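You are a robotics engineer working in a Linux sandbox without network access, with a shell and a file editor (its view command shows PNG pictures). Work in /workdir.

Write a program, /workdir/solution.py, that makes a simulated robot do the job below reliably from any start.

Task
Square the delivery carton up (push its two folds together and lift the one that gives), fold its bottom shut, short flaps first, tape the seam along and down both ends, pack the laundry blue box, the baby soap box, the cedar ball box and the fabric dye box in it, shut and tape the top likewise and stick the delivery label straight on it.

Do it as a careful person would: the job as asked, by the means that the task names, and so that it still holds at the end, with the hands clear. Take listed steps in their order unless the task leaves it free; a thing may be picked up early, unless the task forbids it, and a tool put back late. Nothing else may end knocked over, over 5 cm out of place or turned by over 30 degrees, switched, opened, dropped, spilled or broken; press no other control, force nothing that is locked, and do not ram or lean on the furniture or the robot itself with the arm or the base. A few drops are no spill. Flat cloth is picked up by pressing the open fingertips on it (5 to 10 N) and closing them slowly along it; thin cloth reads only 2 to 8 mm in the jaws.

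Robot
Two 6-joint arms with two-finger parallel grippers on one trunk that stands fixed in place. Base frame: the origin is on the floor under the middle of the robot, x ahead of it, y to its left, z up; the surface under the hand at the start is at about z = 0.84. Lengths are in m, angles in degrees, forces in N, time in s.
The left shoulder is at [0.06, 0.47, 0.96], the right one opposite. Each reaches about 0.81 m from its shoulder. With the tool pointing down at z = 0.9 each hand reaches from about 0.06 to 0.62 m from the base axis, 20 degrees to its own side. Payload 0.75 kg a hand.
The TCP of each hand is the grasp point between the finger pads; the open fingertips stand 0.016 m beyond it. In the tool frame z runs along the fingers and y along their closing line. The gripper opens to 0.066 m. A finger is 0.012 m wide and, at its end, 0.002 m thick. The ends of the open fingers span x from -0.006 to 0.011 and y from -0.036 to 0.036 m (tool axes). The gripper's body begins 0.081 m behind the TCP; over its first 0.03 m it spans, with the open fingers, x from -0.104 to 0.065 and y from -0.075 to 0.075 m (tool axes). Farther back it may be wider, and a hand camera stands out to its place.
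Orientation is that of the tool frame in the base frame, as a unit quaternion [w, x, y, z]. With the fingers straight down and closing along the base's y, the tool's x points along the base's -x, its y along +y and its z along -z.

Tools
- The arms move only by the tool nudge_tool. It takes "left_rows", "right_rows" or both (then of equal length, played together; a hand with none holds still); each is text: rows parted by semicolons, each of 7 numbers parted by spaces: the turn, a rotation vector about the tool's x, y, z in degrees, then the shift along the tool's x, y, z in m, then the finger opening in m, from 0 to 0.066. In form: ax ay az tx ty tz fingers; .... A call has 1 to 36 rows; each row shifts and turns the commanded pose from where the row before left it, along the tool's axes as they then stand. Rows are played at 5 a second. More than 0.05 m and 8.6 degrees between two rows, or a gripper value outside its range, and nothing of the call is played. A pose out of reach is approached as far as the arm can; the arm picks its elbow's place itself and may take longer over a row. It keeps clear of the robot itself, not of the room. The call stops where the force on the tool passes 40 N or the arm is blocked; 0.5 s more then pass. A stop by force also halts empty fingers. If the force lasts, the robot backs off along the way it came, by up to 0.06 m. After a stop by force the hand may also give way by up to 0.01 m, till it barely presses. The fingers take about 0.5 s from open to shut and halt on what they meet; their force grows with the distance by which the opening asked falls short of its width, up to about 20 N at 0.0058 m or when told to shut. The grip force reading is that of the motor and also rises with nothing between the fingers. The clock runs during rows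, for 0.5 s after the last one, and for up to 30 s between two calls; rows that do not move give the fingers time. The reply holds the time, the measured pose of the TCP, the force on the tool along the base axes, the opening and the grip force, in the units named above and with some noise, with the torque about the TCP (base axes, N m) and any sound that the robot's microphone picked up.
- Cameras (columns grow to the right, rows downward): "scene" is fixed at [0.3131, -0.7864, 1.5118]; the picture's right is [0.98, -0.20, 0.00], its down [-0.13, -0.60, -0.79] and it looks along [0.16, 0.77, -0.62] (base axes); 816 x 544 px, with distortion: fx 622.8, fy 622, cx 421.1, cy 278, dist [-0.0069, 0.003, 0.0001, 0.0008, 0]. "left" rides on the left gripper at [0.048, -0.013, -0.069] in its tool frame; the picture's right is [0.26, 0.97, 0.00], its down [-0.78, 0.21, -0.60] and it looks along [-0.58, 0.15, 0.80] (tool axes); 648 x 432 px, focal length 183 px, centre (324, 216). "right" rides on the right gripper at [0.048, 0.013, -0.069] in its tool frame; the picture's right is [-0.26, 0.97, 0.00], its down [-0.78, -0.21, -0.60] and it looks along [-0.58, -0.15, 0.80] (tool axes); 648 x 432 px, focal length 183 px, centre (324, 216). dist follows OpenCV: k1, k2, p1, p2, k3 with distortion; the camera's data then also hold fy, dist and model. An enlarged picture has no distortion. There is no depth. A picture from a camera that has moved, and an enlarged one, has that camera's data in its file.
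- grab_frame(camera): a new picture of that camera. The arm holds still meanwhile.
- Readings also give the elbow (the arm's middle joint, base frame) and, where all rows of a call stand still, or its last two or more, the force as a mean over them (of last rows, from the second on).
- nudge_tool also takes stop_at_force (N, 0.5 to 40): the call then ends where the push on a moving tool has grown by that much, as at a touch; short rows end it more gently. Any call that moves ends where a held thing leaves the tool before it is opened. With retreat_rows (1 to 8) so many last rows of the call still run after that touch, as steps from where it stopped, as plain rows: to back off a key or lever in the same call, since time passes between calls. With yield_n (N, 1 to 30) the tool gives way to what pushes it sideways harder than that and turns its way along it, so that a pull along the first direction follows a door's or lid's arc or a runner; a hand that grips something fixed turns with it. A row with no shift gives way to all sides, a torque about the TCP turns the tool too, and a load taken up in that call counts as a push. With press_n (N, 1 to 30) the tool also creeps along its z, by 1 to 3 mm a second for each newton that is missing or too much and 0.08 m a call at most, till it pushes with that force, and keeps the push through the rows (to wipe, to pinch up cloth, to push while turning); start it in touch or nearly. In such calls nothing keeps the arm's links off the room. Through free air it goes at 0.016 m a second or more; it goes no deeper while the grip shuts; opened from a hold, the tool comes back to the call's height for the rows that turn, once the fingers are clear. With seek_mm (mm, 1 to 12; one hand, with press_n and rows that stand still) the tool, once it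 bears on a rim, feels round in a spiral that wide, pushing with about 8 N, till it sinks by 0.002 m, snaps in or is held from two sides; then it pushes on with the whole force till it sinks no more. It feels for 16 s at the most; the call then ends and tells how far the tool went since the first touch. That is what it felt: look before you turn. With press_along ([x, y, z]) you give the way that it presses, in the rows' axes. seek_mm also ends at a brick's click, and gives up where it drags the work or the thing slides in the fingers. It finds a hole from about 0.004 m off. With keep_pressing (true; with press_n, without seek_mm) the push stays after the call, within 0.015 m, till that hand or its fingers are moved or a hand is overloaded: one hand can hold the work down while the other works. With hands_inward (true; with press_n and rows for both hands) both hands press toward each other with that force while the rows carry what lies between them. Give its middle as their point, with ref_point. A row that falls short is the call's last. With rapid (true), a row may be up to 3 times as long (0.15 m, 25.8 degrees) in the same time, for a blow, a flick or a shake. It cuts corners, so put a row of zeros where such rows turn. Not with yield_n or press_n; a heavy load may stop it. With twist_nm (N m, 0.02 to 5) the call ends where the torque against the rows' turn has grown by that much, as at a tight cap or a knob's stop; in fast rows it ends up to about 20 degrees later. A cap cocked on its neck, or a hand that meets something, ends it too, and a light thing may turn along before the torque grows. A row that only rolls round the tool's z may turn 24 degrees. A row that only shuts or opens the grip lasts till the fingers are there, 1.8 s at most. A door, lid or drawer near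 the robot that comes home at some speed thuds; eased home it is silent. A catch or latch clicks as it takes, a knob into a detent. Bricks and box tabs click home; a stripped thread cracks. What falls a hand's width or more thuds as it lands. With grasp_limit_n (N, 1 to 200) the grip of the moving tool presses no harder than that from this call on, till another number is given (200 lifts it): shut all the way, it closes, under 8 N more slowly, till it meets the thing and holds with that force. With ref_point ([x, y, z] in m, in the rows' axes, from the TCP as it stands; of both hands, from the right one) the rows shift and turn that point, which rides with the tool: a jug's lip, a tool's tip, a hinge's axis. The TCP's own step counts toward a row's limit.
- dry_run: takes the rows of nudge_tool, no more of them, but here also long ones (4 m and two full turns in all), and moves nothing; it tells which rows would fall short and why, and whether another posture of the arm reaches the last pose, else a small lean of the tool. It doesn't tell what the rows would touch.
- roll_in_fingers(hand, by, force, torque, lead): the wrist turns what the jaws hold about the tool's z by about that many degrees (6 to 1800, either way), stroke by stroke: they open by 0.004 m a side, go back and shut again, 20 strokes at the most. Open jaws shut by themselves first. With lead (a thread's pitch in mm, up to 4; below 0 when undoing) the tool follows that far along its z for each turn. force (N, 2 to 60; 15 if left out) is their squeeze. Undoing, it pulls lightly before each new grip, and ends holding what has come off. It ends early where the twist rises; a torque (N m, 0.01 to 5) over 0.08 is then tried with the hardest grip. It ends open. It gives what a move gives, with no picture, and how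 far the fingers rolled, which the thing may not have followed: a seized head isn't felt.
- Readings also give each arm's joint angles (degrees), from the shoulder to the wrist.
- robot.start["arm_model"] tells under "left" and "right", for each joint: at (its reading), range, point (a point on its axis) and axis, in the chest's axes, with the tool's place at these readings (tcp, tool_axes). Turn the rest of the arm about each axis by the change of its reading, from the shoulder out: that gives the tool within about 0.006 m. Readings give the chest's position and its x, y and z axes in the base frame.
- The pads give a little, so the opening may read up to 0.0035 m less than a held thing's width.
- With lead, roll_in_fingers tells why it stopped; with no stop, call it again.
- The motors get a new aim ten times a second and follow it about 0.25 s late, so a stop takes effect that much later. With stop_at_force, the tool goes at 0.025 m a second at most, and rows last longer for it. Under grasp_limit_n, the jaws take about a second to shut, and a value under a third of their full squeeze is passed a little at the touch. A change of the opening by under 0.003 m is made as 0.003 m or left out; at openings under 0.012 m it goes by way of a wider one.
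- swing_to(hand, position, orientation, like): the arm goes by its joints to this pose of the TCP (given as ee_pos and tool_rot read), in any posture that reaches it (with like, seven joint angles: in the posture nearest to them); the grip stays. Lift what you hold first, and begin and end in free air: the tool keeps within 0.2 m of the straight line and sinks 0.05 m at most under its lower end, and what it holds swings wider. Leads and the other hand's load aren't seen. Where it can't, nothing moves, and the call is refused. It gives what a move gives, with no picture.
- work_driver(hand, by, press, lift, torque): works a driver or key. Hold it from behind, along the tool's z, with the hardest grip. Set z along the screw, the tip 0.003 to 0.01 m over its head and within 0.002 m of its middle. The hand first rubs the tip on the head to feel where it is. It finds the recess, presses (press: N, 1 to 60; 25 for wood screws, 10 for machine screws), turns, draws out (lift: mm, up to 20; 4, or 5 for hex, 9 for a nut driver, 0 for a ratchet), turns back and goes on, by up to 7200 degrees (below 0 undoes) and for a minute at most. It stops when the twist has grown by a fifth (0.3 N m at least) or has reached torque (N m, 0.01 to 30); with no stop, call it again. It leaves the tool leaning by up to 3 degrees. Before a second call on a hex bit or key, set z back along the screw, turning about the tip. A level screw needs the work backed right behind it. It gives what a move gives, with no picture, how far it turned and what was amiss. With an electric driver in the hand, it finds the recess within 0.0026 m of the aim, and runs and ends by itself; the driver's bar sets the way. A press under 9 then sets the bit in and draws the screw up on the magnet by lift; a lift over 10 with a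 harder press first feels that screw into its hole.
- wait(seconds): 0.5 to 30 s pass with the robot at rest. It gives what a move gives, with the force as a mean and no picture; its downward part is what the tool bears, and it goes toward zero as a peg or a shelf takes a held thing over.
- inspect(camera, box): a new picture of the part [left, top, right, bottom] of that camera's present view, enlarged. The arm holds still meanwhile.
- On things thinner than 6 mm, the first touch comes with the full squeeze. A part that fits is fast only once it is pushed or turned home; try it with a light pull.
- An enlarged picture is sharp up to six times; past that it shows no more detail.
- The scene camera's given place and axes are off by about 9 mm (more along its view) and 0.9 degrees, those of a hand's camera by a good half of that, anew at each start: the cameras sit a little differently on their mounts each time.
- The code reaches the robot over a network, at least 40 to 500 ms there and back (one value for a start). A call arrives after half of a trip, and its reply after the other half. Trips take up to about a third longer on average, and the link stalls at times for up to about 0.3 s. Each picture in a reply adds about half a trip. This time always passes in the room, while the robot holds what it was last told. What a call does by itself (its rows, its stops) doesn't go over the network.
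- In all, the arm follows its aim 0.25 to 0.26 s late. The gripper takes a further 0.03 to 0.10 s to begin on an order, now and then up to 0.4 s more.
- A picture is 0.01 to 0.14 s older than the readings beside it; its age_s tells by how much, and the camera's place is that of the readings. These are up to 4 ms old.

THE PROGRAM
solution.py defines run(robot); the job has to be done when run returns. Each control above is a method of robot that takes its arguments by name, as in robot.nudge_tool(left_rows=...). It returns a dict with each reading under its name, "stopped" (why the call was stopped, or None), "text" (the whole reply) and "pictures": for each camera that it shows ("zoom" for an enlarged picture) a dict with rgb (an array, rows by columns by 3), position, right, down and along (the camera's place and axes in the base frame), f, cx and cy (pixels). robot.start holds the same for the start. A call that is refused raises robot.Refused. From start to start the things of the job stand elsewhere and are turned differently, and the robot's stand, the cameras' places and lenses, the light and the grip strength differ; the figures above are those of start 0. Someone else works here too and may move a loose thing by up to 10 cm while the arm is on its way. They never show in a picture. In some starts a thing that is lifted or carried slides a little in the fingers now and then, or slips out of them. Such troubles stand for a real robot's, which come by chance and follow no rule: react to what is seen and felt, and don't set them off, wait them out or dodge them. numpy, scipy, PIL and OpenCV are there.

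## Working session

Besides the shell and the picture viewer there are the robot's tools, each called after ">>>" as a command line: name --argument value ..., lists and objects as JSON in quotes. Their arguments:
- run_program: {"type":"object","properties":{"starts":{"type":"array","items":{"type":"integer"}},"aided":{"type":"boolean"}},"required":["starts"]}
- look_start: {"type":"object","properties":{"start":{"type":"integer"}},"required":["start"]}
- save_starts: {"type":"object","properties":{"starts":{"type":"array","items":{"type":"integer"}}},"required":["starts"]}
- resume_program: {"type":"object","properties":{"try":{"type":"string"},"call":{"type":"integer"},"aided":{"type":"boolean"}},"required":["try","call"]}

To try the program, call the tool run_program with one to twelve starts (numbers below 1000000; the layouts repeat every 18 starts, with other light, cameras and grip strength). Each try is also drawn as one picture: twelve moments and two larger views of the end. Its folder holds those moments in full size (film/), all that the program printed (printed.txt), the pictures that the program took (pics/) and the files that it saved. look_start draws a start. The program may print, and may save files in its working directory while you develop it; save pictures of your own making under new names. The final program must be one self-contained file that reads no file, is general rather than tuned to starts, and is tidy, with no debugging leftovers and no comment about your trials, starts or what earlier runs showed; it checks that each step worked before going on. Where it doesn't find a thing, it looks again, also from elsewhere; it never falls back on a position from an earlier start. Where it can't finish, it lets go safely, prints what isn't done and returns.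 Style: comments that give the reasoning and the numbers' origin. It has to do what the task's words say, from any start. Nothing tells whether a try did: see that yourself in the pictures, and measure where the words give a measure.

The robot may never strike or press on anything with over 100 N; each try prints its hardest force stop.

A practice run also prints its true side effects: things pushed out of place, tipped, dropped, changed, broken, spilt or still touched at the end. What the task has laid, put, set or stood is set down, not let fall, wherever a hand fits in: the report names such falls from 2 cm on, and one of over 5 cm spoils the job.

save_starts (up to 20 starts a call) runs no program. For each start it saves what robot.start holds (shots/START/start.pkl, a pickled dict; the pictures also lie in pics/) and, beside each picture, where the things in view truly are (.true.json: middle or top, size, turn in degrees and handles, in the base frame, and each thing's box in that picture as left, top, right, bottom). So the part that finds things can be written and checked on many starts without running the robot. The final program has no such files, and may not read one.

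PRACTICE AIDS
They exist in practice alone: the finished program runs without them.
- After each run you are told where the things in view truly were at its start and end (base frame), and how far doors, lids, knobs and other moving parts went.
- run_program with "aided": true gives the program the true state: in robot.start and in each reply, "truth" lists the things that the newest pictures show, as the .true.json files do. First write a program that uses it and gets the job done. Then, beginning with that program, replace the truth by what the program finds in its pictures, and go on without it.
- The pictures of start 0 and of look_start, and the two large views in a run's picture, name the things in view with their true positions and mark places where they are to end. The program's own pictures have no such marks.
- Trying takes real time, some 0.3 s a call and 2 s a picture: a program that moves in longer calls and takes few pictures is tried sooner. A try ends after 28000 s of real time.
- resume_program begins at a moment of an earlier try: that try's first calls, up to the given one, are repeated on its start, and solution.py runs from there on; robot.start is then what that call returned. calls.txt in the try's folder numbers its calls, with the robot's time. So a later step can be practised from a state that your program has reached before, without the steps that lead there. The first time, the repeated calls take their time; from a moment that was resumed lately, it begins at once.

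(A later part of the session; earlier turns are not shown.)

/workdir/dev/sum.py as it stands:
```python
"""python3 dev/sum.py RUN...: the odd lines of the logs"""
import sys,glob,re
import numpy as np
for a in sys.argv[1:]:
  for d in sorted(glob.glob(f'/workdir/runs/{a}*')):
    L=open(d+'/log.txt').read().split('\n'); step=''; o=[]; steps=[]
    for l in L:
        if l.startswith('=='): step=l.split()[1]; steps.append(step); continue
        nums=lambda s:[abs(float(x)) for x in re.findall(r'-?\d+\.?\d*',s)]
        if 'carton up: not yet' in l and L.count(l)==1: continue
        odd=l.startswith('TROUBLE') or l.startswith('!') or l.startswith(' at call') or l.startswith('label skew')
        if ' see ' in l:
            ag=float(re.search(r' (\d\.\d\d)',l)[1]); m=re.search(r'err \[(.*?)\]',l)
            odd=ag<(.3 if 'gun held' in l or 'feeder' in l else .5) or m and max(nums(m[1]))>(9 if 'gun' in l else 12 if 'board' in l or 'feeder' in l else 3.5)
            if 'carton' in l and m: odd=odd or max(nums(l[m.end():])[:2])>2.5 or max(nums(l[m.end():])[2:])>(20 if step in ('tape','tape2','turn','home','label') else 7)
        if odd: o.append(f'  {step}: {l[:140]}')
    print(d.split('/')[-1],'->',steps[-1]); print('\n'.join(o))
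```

>>> run_program --starts '[22,19,9,21,24,25,32,35]' --aided true

```text
start 22: the program crashed; ended at 578 s after 365 calls; force stops 0; side effects: none; picture: runs/116_start22/film.png
truly, at the start (base frame, m): laundry blue box middle [0.535, 0.15, 0.869], turned -90.0 degrees; delivery carton inside top [0.5, -0.165, 0.918], turned -90.0 degrees; baby soap box middle [0.535, 0.04, 0.868], turned -90.0 degrees; cedar ball box middle [0.45, 0.15, 0.87], turned -90.0 degrees; fabric dye box middle [0.45, 0.04, 0.867], turned -90.0 degrees; delivery label middle [0.66, 0.095, 0.926], turned -90.0 degrees; delivery carton front bottom flap middle [0.456, -0.165, 0.842], turned to 0.0 degrees (shut 90.0, open 0.0); delivery carton left bottom flap middle [0.46, -0.13, 0.848], turned to 0.0 degrees (shut 90.0, open 0.0); delivery carton back bottom flap middle [0.456, -0.315, 0.851], turned to 0.0 degrees (shut 90.0, open 0.0); delivery carton right bottom flap middle [0.46, -0.35, 0.844], turned to -0.0 degrees (shut 90.0, open 0.0); delivery carton left wall middle [0.545, -0.13, 0.848], turned to 2.0 degrees (shut 90.0, open 0.0); delivery carton back wall middle [0.545, -0.315, 0.851], turned to 178.0 degrees (shut 90.0, open 0.0); delivery carton right wall middle [0.545, -0.35, 0.844], turned to 2.0 degrees (shut 90.0, open 0.0); goods board middle [0.58, 0.095, 0.845], turned -90.0 degrees; delivery carton left top flap middle [0.63, -0.13, 0.848], turned to 0.0 degrees (shut 90.0, open 0.0); delivery carton front top flap middle [0.634, -0.165, 0.842], turned to 0.0 degrees (shut 90.0, open 0.0)
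truly, at the end (base frame, m): delivery carton middle [0.511, -0.126, 0.966], turned 131.0 degrees; laundry blue box middle [0.535, 0.15, 0.869], turned -90.0 degrees; delivery carton inside top [0.453, -0.176, 1.011], turned 131.0 degrees; baby soap box middle [0.535, 0.04, 0.868], turned -90.0 degrees; cedar ball box middle [0.45, 0.15, 0.87], turned -90.0 degrees; fabric dye box middle [0.45, 0.04, 0.867], turned -90.0 degrees; delivery label middle [0.66, 0.095, 0.926], turned -90.0 degrees; delivery carton right bottom flap middle [0.402, -0.12, 1.013], turned to 90.0 degrees (shut 90.0, open 0.0); delivery carton right wall middle [0.378, -0.09, 0.966], turned to 88.0 degrees (shut 90.0, open 0.0); delivery carton back bottom flap middle [0.42, -0.198, 1.017], turned to 90.0 degrees (shut 90.0, open 0.0); delivery carton back wall middle [0.391, -0.223, 0.966], turned to 92.0 degrees (shut 90.0, open 0.0); delivery carton front bottom flap middle [0.482, -0.151, 1.017], turned to 90.3 degrees (shut 90.0, open 0.0); delivery carton left bottom flap middle [0.5, -0.23, 1.013], turned to 90.5 degrees (shut 90.0, open 0.0); delivery carton right top flap middle [0.378, -0.091, 0.882], turned to 1.4 degrees (shut 90.0, open 0.0); delivery carton left wall middle [0.524, -0.259, 0.966], turned to 88.0 degrees (shut 90.0, open 0.0); delivery carton back top flap middle [0.392, -0.223, 0.878], turned to 0.6 degrees (shut 90.0, open 0.0)
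truly, parts that move: delivery carton front bottom flap turns from 90 (shut) to 0 (open) degrees: 0 at the start, -1.1 to 90.4 on the way, 90.3 at the end; delivery carton left bottom flap turns from 90 (shut) to 0 (open) degrees: 0 at the start, -0.6 to 150 on the way, 90.5 at the end; delivery carton back bottom flap turns from 90 (shut) to 0 (open) degrees: 0 at the start, -2.6 to 90.3 on the way, 90 at the end; delivery carton right bottom flap turns from 90 (shut) to 0 (open) degrees: -0 at the start, -0 to 143 on the way, 90 at the end; delivery carton left wall turns from 90 (shut) to 0 (open) degrees: 2 at the start, 2 to 132.2 on the way, 88 at the end; delivery carton back wall turns from 90 (shut) to 0 (open) degrees: 178 at the start, 47.8 to 178 on the way, 92 at the end; delivery carton right wall turns from 90 (shut) to 0 (open) degrees: 2 at the start, 2 to 89.6 on the way, 88 at the end; delivery carton left top flap turns from 90 (shut) to 0 (open) degrees: 0 at the start, 0 to 0 on the way, 0 at the end

start 19: the program ran to its end; ended at 1104 s after 723 calls; force stops 0; side effects: none; picture: runs/116_start19/film.png
truly, at the start (base frame, m): laundry blue box middle [0.427, 0.199, 0.869], turned -90.0 degrees; delivery carton inside top [0.4, -0.115, 0.918], turned -90.0 degrees; baby soap box middle [0.426, 0.089, 0.868], turned -90.0 degrees; cedar ball box middle [0.342, 0.2, 0.87], turned -90.0 degrees; fabric dye box middle [0.341, 0.09, 0.867], turned -90.0 degrees; delivery label middle [0.552, 0.143, 0.926], turned -90.0 degrees; delivery carton front bottom flap middle [0.356, -0.115, 0.842], turned to 0.0 degrees (shut 90.0, open 0.0); delivery carton left bottom flap middle [0.36, -0.08, 0.848], turned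 to 0.0 degrees (shut 90.0, open 0.0); delivery carton back bottom flap middle [0.356, -0.265, 0.851], turned to 0.0 degrees (shut 90.0, open 0.0); goods board middle [0.472, 0.144, 0.845], turned -90.0 degrees; delivery carton left wall middle [0.445, -0.08, 0.848], turned to 2.0 degrees (shut 90.0, open 0.0); delivery carton right bottom flap middle [0.36, -0.3, 0.844], turned to -0.0 degrees (shut 90.0, open 0.0); delivery carton back wall middle [0.445, -0.265, 0.851], turned to 178.0 degrees (shut 90.0, open 0.0); delivery carton right wall middle [0.445, -0.3, 0.844], turned to 2.0 degrees (shut 90.0, open 0.0); label feeder middle [0.578, 0.143, 0.888], turned -90.0 degrees; delivery carton left top flap middle [0.53, -0.08, 0.848], turned to 0.0 degrees (shut 90.0, open 0.0)
truly, at the end (base frame, m): delivery carton middle [0.283, -0.168, 0.892], turned 133.0 degrees; delivery label middle [0.312, -0.139, 0.945], turned -135.0 degrees; red tape gun middle [0.461, -0.468, 0.88], turned -3.0 degrees; tape gun board middle [0.463, -0.47, 0.845], turned -95.0 degrees; delivery carton left top flap middle [0.386, -0.168, 0.939], turned to 89.8 degrees (shut 90.0, open 0.0); delivery carton left wall middle [0.413, -0.195, 0.892], turned to 87.5 degrees (shut 90.0, open 0.0); delivery carton front top flap middle [0.311, -0.142, 0.943], turned to 90.1 degrees (shut 90.0, open 0.0)
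truly, parts that move: delivery carton front bottom flap turns from 90 (shut) to 0 (open) degrees: 0 at the start, -0.1 to 90.4 on the way, 90 at the end; delivery carton left bottom flap turns from 90 (shut) to 0 (open) degrees: 0 at the start, 0 to 151.7 on the way, 89.7 at the end; delivery carton back bottom flap turns from 90 (shut) to 0 (open) degrees: 0 at the start, 0 to 90.5 on the way, 90 at the end; delivery carton left wall turns from 90 (shut) to 0 (open) degrees: 2 at the start, 2 to 133.2 on the way, 87.5 at the end; delivery carton right bottom flap turns from 90 (shut) to 0 (open) degrees: -0 at the start, -0 to 157.1 on the way, 89.7 at the end; delivery carton back wall turns from 90 (shut) to 0 (open) degrees: 178 at the start, 46.8 to 178 on the way, 92.5 at the end; delivery carton right wall turns from 90 (shut) to 0 (open) degrees: 2 at the start, 2 to 133.2 on the way, 87.5 at the end; delivery carton left top flap turns from 90 (shut) to 0 (open) degrees: 0 at the start, 0 to 110.8 on the way, 89.8 at the end

start 9: the program ran to its end; ended at 1301 s after 896 calls; force stops 0; side effects: none; picture: runs/116_start9/film.png
truly, at the start (base frame, m): laundry blue box middle [0.434, 0.192, 0.869], turned -91.0 degrees; delivery carton inside top [0.4, -0.115, 0.918], turned -90.0 degrees; baby soap box middle [0.431, 0.082, 0.868], turned -91.0 degrees; cedar ball box middle [0.349, 0.195, 0.87], turned -91.0 degrees; fabric dye box middle [0.347, 0.085, 0.867], turned -91.0 degrees; delivery label middle [0.558, 0.134, 0.926], turned -91.0 degrees; delivery carton left bottom flap middle [0.36, -0.08, 0.848], turned to 0.0 degrees (shut 90.0, open 0.0); delivery carton front bottom flap middle [0.356, -0.115, 0.842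], turned to 0.0 degrees (shut 90.0, open 0.0); delivery carton left wall middle [0.445, -0.08, 0.848], turned to 2.0 degrees (shut 90.0, open 0.0); delivery carton back bottom flap middle [0.356, -0.265, 0.851], turned to 0.0 degrees (shut 90.0, open 0.0); delivery carton right bottom flap middle [0.36, -0.3, 0.844], turned to -0.0 degrees (shut 90.0, open 0.0); goods board middle [0.478, 0.136, 0.845], turned -91.0 degrees; delivery carton back wall middle [0.445, -0.265, 0.851], turned to 178.0 degrees (shut 90.0, open 0.0); delivery carton left top flap middle [0.53, -0.08, 0.848], turned to 0.0 degrees (shut 90.0, open 0.0); delivery carton front top flap middle [0.534, -0.115, 0.842], turned to 0.0 degrees (shut 90.0, open 0.0); delivery carton right wall middle [0.445, -0.3, 0.844], turned to 2.0 degrees (shut 90.0, open 0.0)
truly, at the end (base frame, m): delivery carton middle [0.276, -0.181, 0.892], turned 131.0 degrees; delivery label middle [0.311, -0.156, 0.945], turned -137.0 degrees; red tape gun middle [0.457, -0.482, 0.88], turned 2.0 degrees; tape gun board middle [0.461, -0.485, 0.845], turned -89.0 degrees; delivery carton left wall middle [0.406, -0.212, 0.892], turned to 87.5 degrees (shut 90.0, open 0.0); delivery carton left top flap middle [0.379, -0.184, 0.939], turned to 89.9 degrees (shut 90.0, open 0.0); delivery carton front top flap middle [0.305, -0.156, 0.943], turned to 90.2 degrees (shut 90.0, open 0.0)
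truly, parts that move: delivery carton left bottom flap turns from 90 (shut) to 0 (open) degrees: 0 at the start, -0.1 to 156.3 on the way, 89.7 at the end; delivery carton front bottom flap turns from 90 (shut) to 0 (open) degrees: 0 at the start, -0.1 to 90.4 on the way, 90 at the end; delivery carton left wall turns from 90 (shut) to 0 (open) degrees: 2 at the start, 2 to 132.9 on the way, 87.5 at the end; delivery carton back bottom flap turns from 90 (shut) to 0 (open) degrees: 0 at the start, 0 to 90.3 on the way, 90 at the end; delivery carton right bottom flap turns from 90 (shut) to 0 (open) degrees: -0 at the start, -0 to 152.5 on the way, 89.7 at the end; delivery carton back wall turns from 90 (shut) to 0 (open) degrees: 178 at the start, 47.1 to 178 on the way, 92.5 at the end; delivery carton left top flap turns from 90 (shut) to 0 (open) degrees: 0 at the start, 0 to 107.8 on the way, 89.9 at the end; delivery carton front top flap turns from 90 (shut) to 0 (open) degrees: 0 at the start, -60.9 to 90.3 on the way, 90.2 at the end

start 21: the program ran to its end; ended at 1594 s after 1023 calls; force stops 0; side effects: none; picture: runs/116_start21/film.png
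truly, at the start (base frame, m): delivery carton middle [0.445, -0.015, 0.842], turned -90.0 degrees; laundry blue box middle [0.438, 0.287, 0.869], turned -90.0 degrees; delivery carton inside top [0.4, -0.015, 0.918], turned -90.0 degrees; baby soap box middle [0.439, 0.177, 0.868], turned -90.0 degrees; cedar ball box middle [0.353, 0.287, 0.87], turned -90.0 degrees; fabric dye box middle [0.354, 0.177, 0.867], turned -90.0 degrees; delivery label middle [0.564, 0.233, 0.926], turned -90.0 degrees; delivery carton front bottom flap middle [0.356, -0.015, 0.842], turned to 0.0 degrees (shut 90.0, open 0.0); delivery carton left bottom flap middle [0.36, 0.02, 0.848], turned to 0.0 degrees (shut 90.0, open 0.0); goods board middle [0.484, 0.232, 0.845], turned -90.0 degrees; delivery carton back bottom flap middle [0.356, -0.165, 0.851], turned to 0.0 degrees (shut 90.0, open 0.0); delivery carton left wall middle [0.445, 0.02, 0.848], turned to 2.0 degrees (shut 90.0, open 0.0); delivery carton right bottom flap middle [0.36, -0.2, 0.844], turned to -0.0 degrees (shut 90.0, open 0.0); delivery carton back wall middle [0.445, -0.165, 0.851], turned to 178.0 degrees (shut 90.0, open 0.0); label feeder middle [0.59, 0.233, 0.888], turned -90.0 degrees; delivery carton right wall middle [0.445, -0.2, 0.844], turned to 2.0 degrees (shut 90.0, open 0.0)
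truly, at the end (base frame, m): delivery carton middle [0.278, -0.152, 0.892], turned 135.0 degrees; delivery label middle [0.312, -0.124, 0.945], turned -135.0 degrees; red tape gun middle [0.475, -0.383, 0.88], turned 2.0 degrees; tape gun board middle [0.477, -0.388, 0.845], turned -89.0 degrees; goods board middle [0.484, 0.233, 0.845], turned -90.0 degrees; delivery carton left wall middle [0.41, -0.176, 0.892], turned to 88.4 degrees (shut 90.0, open 0.0); delivery carton left top flap middle [0.383, -0.15, 0.939], turned to 89.9 degrees (shut 90.0, open 0.0); label feeder middle [0.59, 0.233, 0.888], turned -90.0 degrees
truly, parts that move: delivery carton front bottom flap turns from 90 (shut) to 0 (open) degrees: 0 at the start, -0.4 to 90.4 on the way, 90 at the end; delivery carton left bottom flap turns from 90 (shut) to 0 (open) degrees: 0 at the start, -0.6 to 153.2 on the way, 89.7 at the end; delivery carton back bottom flap turns from 90 (shut) to 0 (open) degrees: 0 at the start, -0.1 to 90.6 on the way, 90.1 at the end; delivery carton left wall turns from 90 (shut) to 0 (open) degrees: 2 at the start, 2 to 133.4 on the way, 88.4 at the end; delivery carton right bottom flap turns from 90 (shut) to 0 (open) degrees: -0 at the start, -0 to 151.9 on the way, 89.8 at the end; delivery carton back wall turns from 90 (shut) to 0 (open) degrees: 178 at the start, 46.6 to 178 on the way, 91.6 at the end; delivery carton right wall turns from 90 (shut) to 0 (open) degrees: 2 at the start, 2 to 89.4 on the way, 88.4 at the end; delivery carton left top flap turns from 90 (shut) to 0 (open) degrees: 0 at the start, 0 to 113.2 on the way, 89.9 at the end

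start 24: the program ran to its end; ended at 1105 s after 745 calls; force stops 0; side effects: none; picture: runs/116_start24/film.png
truly, at the start (base frame, m): delivery carton middle [0.445, -0.015, 0.842], turned -90.0 degrees; laundry blue box middle [0.436, 0.287, 0.869], turned -88.0 degrees; delivery carton inside top [0.4, -0.015, 0.918], turned -90.0 degrees; baby soap box middle [0.439, 0.177, 0.868], turned -88.0 degrees; cedar ball box middle [0.351, 0.284, 0.87], turned -88.0 degrees; fabric dye box middle [0.354, 0.174, 0.867], turned -88.0 degrees; delivery label middle [0.563, 0.235, 0.926], turned -88.0 degrees; goods board middle [0.483, 0.233, 0.845], turned -88.0 degrees; delivery carton back bottom flap middle [0.356, -0.165, 0.851], turned to 0.0 degrees (shut 90.0, open 0.0); delivery carton front bottom flap middle [0.356, -0.015, 0.842], turned to 0.0 degrees (shut 90.0, open 0.0); delivery carton left bottom flap middle [0.36, 0.02, 0.848], turned to 0.0 degrees (shut 90.0, open 0.0); label feeder middle [0.589, 0.236, 0.888], turned -88.0 degrees; delivery carton left wall middle [0.445, 0.02, 0.848], turned to 2.0 degrees (shut 90.0, open 0.0); delivery carton right bottom flap middle [0.36, -0.2, 0.844], turned to -0.0 degrees (shut 90.0, open 0.0); delivery carton back wall middle [0.445, -0.165, 0.851], turned to 178.0 degrees (shut 90.0, open 0.0); delivery carton right wall middle [0.445, -0.2, 0.844], turned to 2.0 degrees (shut 90.0, open 0.0)
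truly, at the end (base frame, m): delivery carton middle [0.286, -0.154, 0.892], turned 135.0 degrees; delivery label middle [0.321, -0.125, 0.945], turned -133.0 degrees; red tape gun middle [0.472, -0.377, 0.88], turned 1.0 degrees; tape gun board middle [0.477, -0.381, 0.845], turned -89.0 degrees; delivery carton left top flap middle [0.39, -0.15, 0.939], turned to 89.8 degrees (shut 90.0, open 0.0); delivery carton left wall middle [0.418, -0.175, 0.892], turned to 87.6 degrees (shut 90.0, open 0.0); goods board middle [0.483, 0.233, 0.845], turned -88.0 degrees; delivery carton front top flap middle [0.313, -0.127, 0.943], turned to 90.2 degrees (shut 90.0, open 0.0)
truly, parts that move: delivery carton back bottom flap turns from 90 (shut) to 0 (open) degrees: 0 at the start, 0 to 90.4 on the way, 90 at the end; delivery carton front bottom flap turns from 90 (shut) to 0 (open) degrees: 0 at the start, -0.6 to 90.4 on the way, 90 at the end; delivery carton left bottom flap turns from 90 (shut) to 0 (open) degrees: 0 at the start, -1.4 to 155 on the way, 89.7 at the end; delivery carton left wall turns from 90 (shut) to 0 (open) degrees: 2 at the start, 2 to 132.8 on the way, 87.6 at the end; delivery carton right bottom flap turns from 90 (shut) to 0 (open) degrees: -0 at the start, -0 to 154.2 on the way, 89.7 at the end; delivery carton back wall turns from 90 (shut) to 0 (open) degrees: 178 at the start, 47.2 to 178 on the way, 92.4 at the end; delivery carton right wall turns from 90 (shut) to 0 (open) degrees: 2 at the start, 2 to 88.6 on the way, 87.6 at the end; delivery carton left top flap turns from 90 (shut) to 0 (open) degrees: 0 at the start, 0 to 110.5 on the way, 89.8 at the end

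start 25: the program ran to its end; ended at 1331 s after 949 calls; force stops 0; side effects: none; picture: runs/116_start25/film.png
truly, at the start (base frame, m): delivery carton middle [0.445, -0.115, 0.842], turned -90.0 degrees; laundry blue box middle [0.429, 0.194, 0.869], turned -91.0 degrees; delivery carton inside top [0.4, -0.115, 0.918], turned -90.0 degrees; baby soap box middle [0.428, 0.084, 0.868], turned -91.0 degrees; cedar ball box middle [0.344, 0.195, 0.87], turned -91.0 degrees; fabric dye box middle [0.343, 0.085, 0.867], turned -91.0 degrees; delivery label middle [0.554, 0.137, 0.926], turned -91.0 degrees; delivery carton front bottom flap middle [0.356, -0.115, 0.842], turned to 0.0 degrees (shut 90.0, open 0.0); delivery carton left bottom flap middle [0.36, -0.08, 0.848], turned to 0.0 degrees (shut 90.0, open 0.0); delivery carton back bottom flap middle [0.356, -0.265, 0.851], turned to 0.0 degrees (shut 90.0, open 0.0); delivery carton left wall middle [0.445, -0.08, 0.848], turned to 2.0 degrees (shut 90.0, open 0.0); delivery carton back wall middle [0.445, -0.265, 0.851], turned to 178.0 degrees (shut 90.0, open 0.0); delivery carton left top flap middle [0.53, -0.08, 0.848], turned to 0.0 degrees (shut 90.0, open 0.0); delivery carton front top flap middle [0.534, -0.115, 0.842], turned to 0.0 degrees (shut 90.0, open 0.0); delivery carton back top flap middle [0.534, -0.265, 0.851], turned to 0.0 degrees (shut 90.0, open 0.0); goods board middle [0.474, 0.138, 0.845], turned -91.0 degrees
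truly, at the end (base frame, m): delivery carton middle [0.282, -0.171, 0.892], turned 134.0 degrees; delivery label middle [0.314, -0.141, 0.945], turned -135.0 degrees; red tape gun middle [0.45, -0.489, 0.88], turned 0.0 degrees; tape gun board middle [0.458, -0.491, 0.845], turned -90.0 degrees; delivery carton left wall middle [0.413, -0.196, 0.892], turned to 87.5 degrees (shut 90.0, open 0.0); delivery carton front top flap middle [0.309, -0.145, 0.943], turned to 90.2 degrees (shut 90.0, open 0.0)
truly, parts that move: delivery carton front bottom flap turns from 90 (shut) to 0 (open) degrees: 0 at the start, -0.1 to 90.4 on the way, 90.1 at the end; delivery carton left bottom flap turns from 90 (shut) to 0 (open) degrees: 0 at the start, 0 to 153.7 on the way, 89.7 at the end; delivery carton back bottom flap turns from 90 (shut) to 0 (open) degrees: 0 at the start, 0 to 90.4 on the way, 90 at the end; delivery carton left wall turns from 90 (shut) to 0 (open) degrees: 2 at the start, 2 to 133.2 on the way, 87.5 at the end; delivery carton back wall turns from 90 (shut) to 0 (open) degrees: 178 at the start, 46.8 to 178 on the way, 92.5 at the end; delivery carton left top flap turns from 90 (shut) to 0 (open) degrees: 0 at the start, 0 to 110.8 on the way, 89.8 at the end; delivery carton front top flap turns from 90 (shut) to 0 (open) degrees: 0 at the start, -61.2 to 90.3 on the way, 90.2 at the end; delivery carton back top flap turns from 90 (shut) to 0 (open) degrees: 0 at the start, -70.5 to 90.5 on the way, 90.1 at the end

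start 32: the program ran to its end; ended at 1376 s after 955 calls; force stops 0; side effects: none; picture: runs/116_start32/film.png
truly, at the start (base frame, m): laundry blue box middle [0.485, 0.143, 0.869], turned -91.0 degrees; delivery carton inside top [0.45, -0.165, 0.918], turned -90.0 degrees; baby soap box middle [0.483, 0.033, 0.868], turned -91.0 degrees; cedar ball box middle [0.4, 0.145, 0.87], turned -91.0 degrees; fabric dye box middle [0.398, 0.035, 0.867], turned -91.0 degrees; delivery label middle [0.609, 0.086, 0.926], turned -91.0 degrees; delivery carton front bottom flap middle [0.406, -0.165, 0.842], turned to 0.0 degrees (shut 90.0, open 0.0); delivery carton left bottom flap middle [0.41, -0.13, 0.848], turned to 0.0 degrees (shut 90.0, open 0.0); delivery carton back bottom flap middle [0.406, -0.315, 0.851], turned to 0.0 degrees (shut 90.0, open 0.0); delivery carton right bottom flap middle [0.41, -0.35, 0.844], turned to -0.0 degrees (shut 90.0, open 0.0); delivery carton left wall middle [0.495, -0.13, 0.848], turned to 2.0 degrees (shut 90.0, open 0.0); delivery carton back wall middle [0.495, -0.315, 0.851], turned to 178.0 degrees (shut 90.0, open 0.0); delivery carton right wall middle [0.495, -0.35, 0.844], turned to 2.0 degrees (shut 90.0, open 0.0); delivery carton front top flap middle [0.584, -0.165, 0.842], turned to 0.0 degrees (shut 90.0, open 0.0); delivery carton left top flap middle [0.58, -0.13, 0.848], turned to 0.0 degrees (shut 90.0, open 0.0); delivery carton back top flap middle [0.584, -0.315, 0.851], turned to 0.0 degrees (shut 90.0, open 0.0)
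truly, at the end (base frame, m): delivery carton middle [0.33, -0.223, 0.892], turned 133.0 degrees; delivery label middle [0.365, -0.196, 0.945], turned -136.0 degrees; red tape gun middle [0.514, -0.516, 0.88], turned 0.0 degrees; tape gun board middle [0.52, -0.519, 0.845], turned -90.0 degrees; delivery carton left top flap middle [0.433, -0.223, 0.939], turned to 89.8 degrees (shut 90.0, open 0.0); delivery carton left wall middle [0.46, -0.25, 0.892], turned to 87.5 degrees (shut 90.0, open 0.0); delivery carton front top flap middle [0.358, -0.197, 0.943], turned to 90.1 degrees (shut 90.0, open 0.0); delivery carton back top flap middle [0.41, -0.14, 0.943], turned to 90.1 degrees (shut 90.0, open 0.0)
truly, parts that move: delivery carton front bottom flap turns from 90 (shut) to 0 (open) degrees: 0 at the start, -2.2 to 90.3 on the way, 90 at the end; delivery carton left bottom flap turns from 90 (shut) to 0 (open) degrees: 0 at the start, -0.3 to 147.8 on the way, 89.7 at the end; delivery carton back bottom flap turns from 90 (shut) to 0 (open) degrees: 0 at the start, -0.9 to 90.4 on the way, 90 at the end; delivery carton right bottom flap turns from 90 (shut) to 0 (open) degrees: -0 at the start, -0 to 152.6 on the way, 89.7 at the end; delivery carton left wall turns from 90 (shut) to 0 (open) degrees: 2 at the start, 2 to 132 on the way, 87.5 at the end; delivery carton back wall turns from 90 (shut) to 0 (open) degrees: 178 at the start, 48 to 178 on the way, 92.5 at the end; delivery carton right wall turns from 90 (shut) to 0 (open) degrees: 2 at the start, 2 to 132 on the way, 87.5 at the end; delivery carton front top flap turns from 90 (shut) to 0 (open) degrees: 0 at the start, -62.8 to 90.3 on the way, 90.1 at the end

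start 35: the program ran to its end; ended at 1208 s after 772 calls; force stops 0; side effects: none; picture: runs/116_start35/film.png
truly, at the start (base frame, m): delivery carton middle [0.445, -0.115, 0.842], turned -90.0 degrees; laundry blue box middle [0.435, 0.2, 0.869], turned -90.0 degrees; delivery carton inside top [0.4, -0.115, 0.918], turned -90.0 degrees; baby soap box middle [0.435, 0.09, 0.868], turned -90.0 degrees; cedar ball box middle [0.35, 0.2, 0.87], turned -90.0 degrees; fabric dye box middle [0.35, 0.09, 0.867], turned -90.0 degrees; delivery label middle [0.56, 0.145, 0.926], turned -90.0 degrees; delivery carton left bottom flap middle [0.36, -0.08, 0.848], turned to 0.0 degrees (shut 90.0, open 0.0); delivery carton front bottom flap middle [0.356, -0.115, 0.842], turned to 0.0 degrees (shut 90.0, open 0.0); delivery carton back bottom flap middle [0.356, -0.265, 0.851], turned to 0.0 degrees (shut 90.0, open 0.0); delivery carton left wall middle [0.445, -0.08, 0.848], turned to 2.0 degrees (shut 90.0, open 0.0); delivery carton back wall middle [0.445, -0.265, 0.851], turned to 178.0 degrees (shut 90.0, open 0.0); delivery carton left top flap middle [0.53, -0.08, 0.848], turned to 0.0 degrees (shut 90.0, open 0.0); delivery carton front top flap middle [0.534, -0.115, 0.842], turned to 0.0 degrees (shut 90.0, open 0.0); delivery carton back top flap middle [0.534, -0.265, 0.851], turned to 0.0 degrees (shut 90.0, open 0.0); goods board middle [0.48, 0.145, 0.845], turned -90.0 degrees
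truly, at the end (base frame, m): delivery carton middle [0.283, -0.17, 0.892], turned 135.0 degrees; delivery label middle [0.316, -0.141, 0.945], turned -134.0 degrees; red tape gun middle [0.475, -0.489, 0.88], turned -2.0 degrees; tape gun board middle [0.476, -0.492, 0.845], turned -92.0 degrees; delivery carton left wall middle [0.414, -0.193, 0.892], turned to 87.6 degrees (shut 90.0, open 0.0); delivery carton front top flap middle [0.31, -0.143, 0.943], turned to 90.1 degrees (shut 90.0, open 0.0)
truly, parts that move: delivery carton left bottom flap turns from 90 (shut) to 0 (open) degrees: 0 at the start, 0 to 155 on the way, 89.7 at the end; delivery carton front bottom flap turns from 90 (shut) to 0 (open) degrees: 0 at the start, -0.1 to 90.3 on the way, 90 at the end; delivery carton back bottom flap turns from 90 (shut) to 0 (open) degrees: 0 at the start, 0 to 90.4 on the way, 90 at the end; delivery carton left wall turns from 90 (shut) to 0 (open) degrees: 2 at the start, 2 to 132.1 on the way, 87.6 at the end; delivery carton back wall turns from 90 (shut) to 0 (open) degrees: 178 at the start, 47.9 to 178 on the way, 92.4 at the end; delivery carton left top flap turns from 90 (shut) to 0 (open) degrees: 0 at the start, 0 to 109.2 on the way, 89.8 at the end; delivery carton front top flap turns from 90 (shut) to 0 (open) degrees: 0 at the start, -61.4 to 90.3 on the way, 90.1 at the end; delivery carton back top flap turns from 90 (shut) to 0 (open) degrees: 0 at the start, -71.1 to 90.5 on the way, 90 at the end
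```

```bash
cd /workdir/dev; python3 sum.py 116 | cut -c1-260; python3 lat.py 116
```

```text
116_start19 -> finished
  tape: [214] see carton 0.81 [380 -148 967] s 123 sh 91 [93 90 95 90] err [2.1 3.8 0.5] -0.2 -1.2 [3 -1 4 -5]
  pack1: [371] see carton 0.82 [348 -121 892] s 133 sh 88 [-36 9 -36 0] err [0.9 -1.1 -0.6] 0.3 0.3 [1 8 -2 -1]
  tape2: [587] see carton 0.48 [346 -122 892] s 132 sh 87 [79 90 90 90] err [0.1 -1.6 -0.4] -0.7 -0.4 [-11 0 0 0]
  label: label skew 1.5549277636906425
116_start21 -> finished
  tape: [194] see gun held 0.67 roller err [-1 -1 -12] piv -3.4 true -1.0 [-71 17 -55]
  tape: ! tape the bottom: the roller is caught
  tape:  at call 300 roll:189 < press_tape:215 < tape_lid:279 < tape:229 < <lambda>:46 < attempt:80
  tape: [314] see gun held 0.67 roller err [0 -3 -10] piv -3.7 true -1.9 [-71 17 -56]
  tape: ! tape the bottom: not yet
  tape2: ! tape the top: not yet
  label: label skew 0.590744507822734
116_start22 -> turn
  tape: ! slide the carton back: the right hand cannot reach the end of the carton
  tape:  at call 170 shift_carton:32 < <lambda>:69 < attempt:80
  turn: ! slide the carton back: the right hand cannot reach the end of the carton
  turn:  at call 326 shift_carton:32 < <lambda>:69 < attempt:80
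  turn: ! turn the carton over: the right hand has no free way to [0.557 -0.297 0.954]
  turn:  at call 334 travel:77 < travel:27 < turn_over:66 < <lambda>:47 < attempt:80
  turn: ! turn the carton over: not yet
  turn: ! slide the carton back: the right hand cannot reach the end of the carton
  turn:  at call 342 shift_carton:32 < <lambda>:69 < attempt:80
  turn: ! turn the carton over: the right hand has no free way to [0.557 -0.297 0.954]
  turn:  at call 350 travel:77 < travel:27 < turn_over:66 < <lambda>:47 < attempt:80
  turn: ! turn the carton over: not yet
  turn: ! slide the carton back: the right hand cannot reach the end of the carton
  turn:  at call 358 shift_carton:32 < <lambda>:69 < attempt:80
  turn: ! turn the carton over: the right hand has no free way to [0.557 -0.297 0.954]
  turn:  at call 366 travel:77 < travel:27 < turn_over:66 < <lambda>:47 < attempt:80
116_start24 -> finished
  tape: [248] see carton 0.76 [376 -160 968] s 125 sh 91 [91 90 91 90] err [-3.6 -2.5 2. ] 0.1 -1.0 [1 -1 1 -3]
  pack2: [419] see baby held 0.48 err [0.2 -0.6 -0.2] yaw -0.4 tilt 17
  label: label skew 1.758147706748872
116_start25 -> finished
  tape: ! tape the bottom: the roller is caught
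  tape:  at call 309 roll:189 < press_tape:215 < tape_lid:279 < tape:229 < <lambda>:46 < attempt:80
  tape: ! tape the bottom: not yet
  label: label skew 1.2034140358327932
116_start32 -> finished
  square: ! square the carton up: not yet
  square: ! square the carton up: not yet
  square: ! square the carton up: not yet
  square: ! square the carton up: not yet
  square: ! square the carton up: not yet
  tape: [367] see carton 0.79 [414 -172 967] s 122 sh 92 [93 90 92 90] err [1.8 7.1 0.2] 0.1 -0.3 [2 0 1 -2]
  pack2: [576] see baby 0.48 err [3.4 -9.8 5.9] yaw 0.6
  pack3: [623] see cedar 0.05 err [-50.3 -16.6 -0.3] yaw 0.0
  label: label skew 0.5973314760157393
116_start35 -> finished
  pack2: [438] see baby held 0.40 err [1.1 -0.3 0.2] yaw 0.5 tilt 16
  label: label skew 0.8859433809732593
116_start9 -> finished
  tape2: ! tape the top: not yet
  label: label skew 2.410375205592686
116_19 -4(0,0) -6(0,0) -7(-1,0) -6(0,0) -4(1,-0) | 4(5,-2) 2(5,-2) -4(6,-2) -4(6,-2) -4(5,-2)
116_21 3(3,-2) 1(3,-2) 1(3,-2) 0(4,-2) 2(2,-1) | -6(-5,1) -4(-4,0) -6(-3,-0) -6(-3,0) -4(-2,0) | 4(5,-1) 3(4,-1) 2(3,-1) 5(5,-1) 3(4,-1) | 0(0,-1) -4(2,-2) -4(2,-2) -2(1,-2) -7(0,-2)
116_22 -11(1,0) -4(0,0) -1(0,0) -4(0,1) 0(-1,1)
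116_24 -8(-7,-0) -8(-6,-0) -3(-6,-0) -3(-5,-0) -4(-4,-0) | -1(-1,-1) -3(-2,-1) -1(-1,-1) 0(0,-1) 0(-1,-1)
116_25 -3(-1,-1) -5(0,-1) -9(0,-1) -2(0,-1) -10(0,-1) | -9(0,-0) 0(0,-1) -1(1,-1) 0(2,-1) -1(1,-1) | 0(1,-2) -6(-4,-0) -6(-3,-1) -5(-3,-0) -4(-3,-1)
116_32 -5(-1,0) -10(0,-0) -10(0,-0) -4(-1,-0) -4(0,-1) | 3(3,-2) 4(4,-2) 1(3,-2) 1(2,-2) 0(1,-2)
116_35 -7(-3,0) -13(-2,0) -12(-3,0) -12(-3,1) -12(-2,0) | -1(-1,0) -1(1,-1) 0(2,-1) 1(2,-1) 2(3,-0)
116_9 -5(-4,0) -10(-4,-0) -16(-5,-0) -17(-6,0) -4(7,-4) | -4(-4,0) -2(-4,-0) -4(-4,0) -5(-5,0) -2(-2,-1) | -3(-4,0) -2(-3,-0) -3(-3,-0) -3(-3,-0) -4(-3,-0)
('lid', -12) 4/4; ('lid', -8) 7/7; ('lid', -6) 9/10; ('lid', -4) 17/17; ('lid', -2) 7/8; ('lid', 0) 14/14; ('lid', 2) 4/4; ('wall', -12) 2/3; ('wall', -10) 3/3; ('wall', -8) 2/3; ('wall', -6) 4/4; ('wall', -4) 4/4; ('wall', 0) 2/2; 
```

```bash
cd /workdir/dev; sed -n '/== square/,/== short/p' ../runs/116_start32/log.txt | cut -c1-170; python3 tr.py 116_start32 58 80 | cut -c1-150; cat ../src/o_turn.py
```

```text
== square call 60 t=75 made 59
[66] see carton 0.99 [491 -241 846] s 90 sh 2 [0 0 0 0] err [0.2 -0.2 -0.1] -0.0 0.0 [0 0 0 0]
[86] see carton 0.99 [496 -237 846] s 87 sh 2 [0 0 0 0] err [0. 0.3 0.1] -0.0 0.4 [0 0 0 0]
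! square the carton up: not yet
[92] see carton 0.98 [496 -237 846] s 87 sh 2 [0 0 0 0] err [0.3 0.1 -0. ] -0.1 0.3 [0 0 0 0]
[118] see carton 1.00 [498 -235 846] s 87 sh 2 [0 0 0 0] err [-0.3 0.3 0. ] -0.0 0.3 [0 0 0 0]
! square the carton up: not yet
[124] see carton 0.98 [499 -236 846] s 87 sh 2 [0 0 0 0] err [-0.1 -0.3 -0.2] -0.1 0.2 [0 0 0 0]
[150] see carton 1.00 [502 -235 847] s 86 sh 2 [0 0 0 0] err [-0.2 0.3 0.1] -0.1 0.2 [0 0 0 0]
! square the carton up: not yet
[156] see carton 0.99 [502 -235 846] s 86 sh 2 [0 0 0 0] err [0.1 -0.2 -0.2] -0.1 0.1 [0 0 0 0]
[182] see carton 0.99 [505 -235 847] s 86 sh 2 [0 0 0 0] err [-0.1 0.4 0.2] -0.1 0.2 [0 0 0 0]
! square the carton up: not yet
[188] see carton 0.98 [505 -236 846] s 86 sh 2 [0 0 0 0] err [-0.2 -0.3 0. ] -0.1 0.1 [0 0 0 0]
[214] see carton 0.95 [514 -162 919] s 86 sh 87 [0 0 0 0] err [0. -0. 0.1] 0.2 0.4 [0 0 0 -1]
! square the carton up: not yet
[220] see carton 0.91 [514 -163 919] s 86 sh 87 [0 0 0 0] err [0.4 -1. 0.3] 0.1 0.4 [0 0 0 -1]
[233] see carton 0.85 [418 -181 966] s 119 sh 92 [-1 1 -1 0] err [-0.1 -1.2 0.2] -0.0 0.6 [-1 -1 -1 0]
== short call 233 t=273 made 232
58 dC 0 0 0 / 0.0 -0.0 0.1 sh2 0 0 0 0 | L 330 212 -178 | R -311 243 -174 op 66 66
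59 dC 0 0 0 / 0.1 -0.0 0.1 sh2 0 0 0 0 | L 379 211 -129 | R -311 243 -175 op 66 66
60 dC 0 0 0 / 0.1 -0.0 0.1 sh2 0 0 0 0 | L 379 211 -129 | R -311 243 -175 op 66 66
61 dC 0 0 0 / -0.1 0.0 0.1 sh2 0 0 0 0 | L 379 213 -127 | R -159 52 -92 op 66 66
62 dC 0 0 0 / -0.1 0.0 0.1 sh2 0 0 0 0 | L 379 213 -127 | R -158 51 -91 op 0 66
63 dC 0 0 0 / 0.0 -0.0 0.1 sh2 0 0 0 0 | L 85 46 -192 | R -158 52 -90 op 0 66
64 dC 0 0 0 / -0.1 0.0 0.1 sh2 0 0 0 0 | L 85 46 -192 | R -158 51 -91 op 0 66
65 dC 0 0 0 / 0.0 0.0 -0.0 sh2 0 0 0 0 | L 85 46 -193 | R -158 51 -91 op 0 66
66 dC 0 0 0 / -0.1 0.0 0.1 sh2 0 0 0 0 | L 85 46 -192 | R -158 51 -91 op 0 66
67 dC 0 0 0 / -0.1 0.0 0.1 sh2 0 0 0 0 | L 83 6 -193 | R -158 18 -93 op 0 66
68 dC 0 0 0 / -0.1 0.0 0.1 sh2 0 0 0 0 | L 85 4 -193 | R -159 16 -92 op 0 66
69 dC 0 0 0 / -0.1 0.0 0.1 sh2 0 0 0 0 | L 86 4 -194 | R -160 17 -92 op 0 66
70 dC 0 0 0 / -0.1 0.0 0.1 sh2 0 0 0 0 | L 86 6 -193 | R -160 17 -91 op 0 66
71 dC 0 1 0 / -0.0 0.0 1.2 sh2 0 0 0 0 | L 87 -8 -193 | R -159 3 -92 op 0 66
72 dC 0 1 0 / -0.1 0.0 1.5 sh2 0 0 0 0 | L 87 -1 -192 | R -159 4 -92 op 0 66
73 dC 0 1 0 / -0.1 0.0 1.6 sh2 0 0 0 0 | L 85 1 -191 | R -159 4 -92 op 0 66
74 dC 0 1 0 / -0.1 0.0 1.6 sh2 0 0 0 0 | L 85 0 -193 | R -159 4 -92 op 0 66
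75 dC 0 1 0 / -0.1 0.0 1.6 sh2 0 0 0 0 | L 85 -1 -193 | R -159 4 -92 op 0 66
76 dC -2 1 3 / -0.1 -1.3 1.6 sh2 0 0 0 0 | L 84 -3 -185 | R -158 4 -91 op 0 66
77 dC -2 1 3 / -0.1 -1.8 1.6 sh2 0 0 0 0 | L 83 -9 -186 | R -158 4 -91 op 0 66
78 dC 4 0 5 / -0.1 -2.8 0.1 sh2 0 0 0 0 | L 75 -6 -188 | R -152 7 -91 op 0 66
79 dC 4 0 5 / -0.1 -2.8 0.1 sh2 0 0 0 0 | L 73 22 -232 | R -160 66 -89 op 0 66
80 dC 4 -1 5 / -0.1 -2.8 0.1 sh2 0 0 0 0 | L 75 22 -233 | R -160 67 -89 op 66 66
from n_tape import *
# ---------------------------------------------------------------- turning the carton over


class Turning:
    def shift_carton(self, place):
        """Slide the standing carton to a place between the shut fingertips of both hands, set on its end walls.

        Only for a carton that its folded flaps keep square: an open tube would fall flat."""
        carton, rig = self.carton, self.rig
        way = [carton.pose.toward(Pose(vec(*place.p[:2], carton.pose.p[2]), place.R), share) for share in np.linspace(0, 1, 5)]
        blocks = self.blocks(without=carton)

        def hand(arm, R, at, out=0.0):
            pose = tip(vec(arm.side * END, 0, 0.005), R)
            return at * (pose + X * arm.side * (END + out - (pose(finger_points(0))[:, 0] * arm.side).min()))

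        def free(arm, R):
            poses = [hand(arm, R, way[0], 0.03)] + [hand(arm, R, at) for at in way]
            return max(map(arm.stretch, poses)) < REACH and next((
                course[0] for course in arm.courses(poses) if gap_to(arm, course[0], carton.blocks()) > 0.02
                and min(gap_to(arm, q, blocks) for q in course) > 0.015 and min(abs(q[4]) for q in course) > 15), None)

        slants = {}
        for arm in (self.right, self.left):
            for swerve, dip in itertools.product((0, -15, 15, -30, 30, -42, -55, -65), (20, 10, 32)):
                R = aim(90 + 90 * arm.side + swerve, dip)
                like = free(arm, R)
                if isinstance(like, np.ndarray):
                    break
            else:
                raise Trouble(f'the {arm.name} hand cannot reach the end of the carton')
            slants[arm] = R
            self.travel(arm, hand(arm, R, way[0], 0.03), 0, like)
        rig.move({arm: hand(arm, slants[arm], way[0], 0.008) for arm in rig.arms}, speed=0.06)
        rig.settle(*rig.arms)
        stations = [(way[0], 0), (way[0], 3)] + [(at, 6) for at in way] + [(way[-1], 3), (way[-1], 0)]
        rig.move({arm: [arm.pressing(hand(arm, slants[arm], at), at.R @ vec(-arm.side * force, 0, force / 8))
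                        for at, force in stations] for arm in rig.arms}, speed=0.03, spin=12)
        rig.move({arm: hand(arm, slants[arm], way[-1], 0.03) for arm in rig.arms}, speed=0.06)
        carton.pose = way[-1]

    def turn_over(self, place):
        """Hold the taped carton between both hands by its end walls, roll it over, and set it down at `place`.

        The hands are 150 mm across and have to clear the table both before and after, which is 180 mm apart in the
        carton's axes. So the jaws are upright, and the axis lies midway between the two."""
        carton, rig = self.carton, self.rig
        pivot = vec(0, 0, (LID - HINGE[0] - FLAP) / 2)

        def hand(arm, axis, roll, out=0.0):
            seam = heading(axis.R[:, 0])
            R = aim(seam + 180 if arm is self.left else min(seam, max(carton.seam, WRIST_LIMIT)), 0, 90 - roll * arm.side)
            return tip(axis((arm.side * (END + out), 0, 0)), R)

        def squeezing(axis, roll, force=9.0):
            return {arm: arm.pressing(hand(arm, axis, roll), -axis.R[:, 0] * arm.side * force) for arm in rig.arms}

        def bear(stations, speed):
            ways = [squeezing(*station) for station in stations]
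            rig.move({arm: [way[arm] for way in ways] for arm in rig.arms}, speed=speed, spin=25)

        start = Pose(carton.pose(pivot), rot_z(carton.seam))
        end = Pose(vec(*place.p[:2], TABLE + LID - pivot[2]), place.R)
        for arm, like in ((self.right, vec(0, 45, 85, 70, 110, -45)), (self.left, vec(-65, 35, 110, -10, -55, 95))):
            self.travel(arm, hand(arm, start, 0, 0.03) + 0.025 * Z, 0.032, like)
        self.carton_stays()
        rig.move({arm: hand(arm, start, 0, 0.012) for arm in rig.arms}, speed=0.06)
        rig.settle(*rig.arms)
        rig.move({arm: hand(arm, start, 0) for arm in rig.arms}, speed=0.03)
        bear([(start, 0, force) for force in (3, 6, 9)], 0.03)
        bear([(start + height * Z, 0) for height in (0.015, 0.03, 0.045)], 0.05)
        self.carton = Carton(Pose(vec(*place.p[:2], TABLE + LID), place.R), 90, [[90] * 4, [0] * 4])
        bear([(start + 0.045 * Z, roll) for roll in range(5, 181, 5)], 0.08)
        # With the jaws upright again, the carton can turn between them as on hinges.
        bear([(start.toward(end, share) + 0.045 * Z, 180) for share in np.linspace(0, 1, 7)[1:]], 0.06)
        bear([(end + height * Z, 180) for height in (0.03, 0.015, 0.006, 0)], 0.03)
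        bear([(end, 180, force) for force in (6, 3, 0)], 0.03)
        rig.move({arm: hand(arm, end, 180, 0.012) + 0.003 * Z for arm in rig.arms}, speed=0.06)
        for arm in rig.arms:
            self.draw_back(arm)
```

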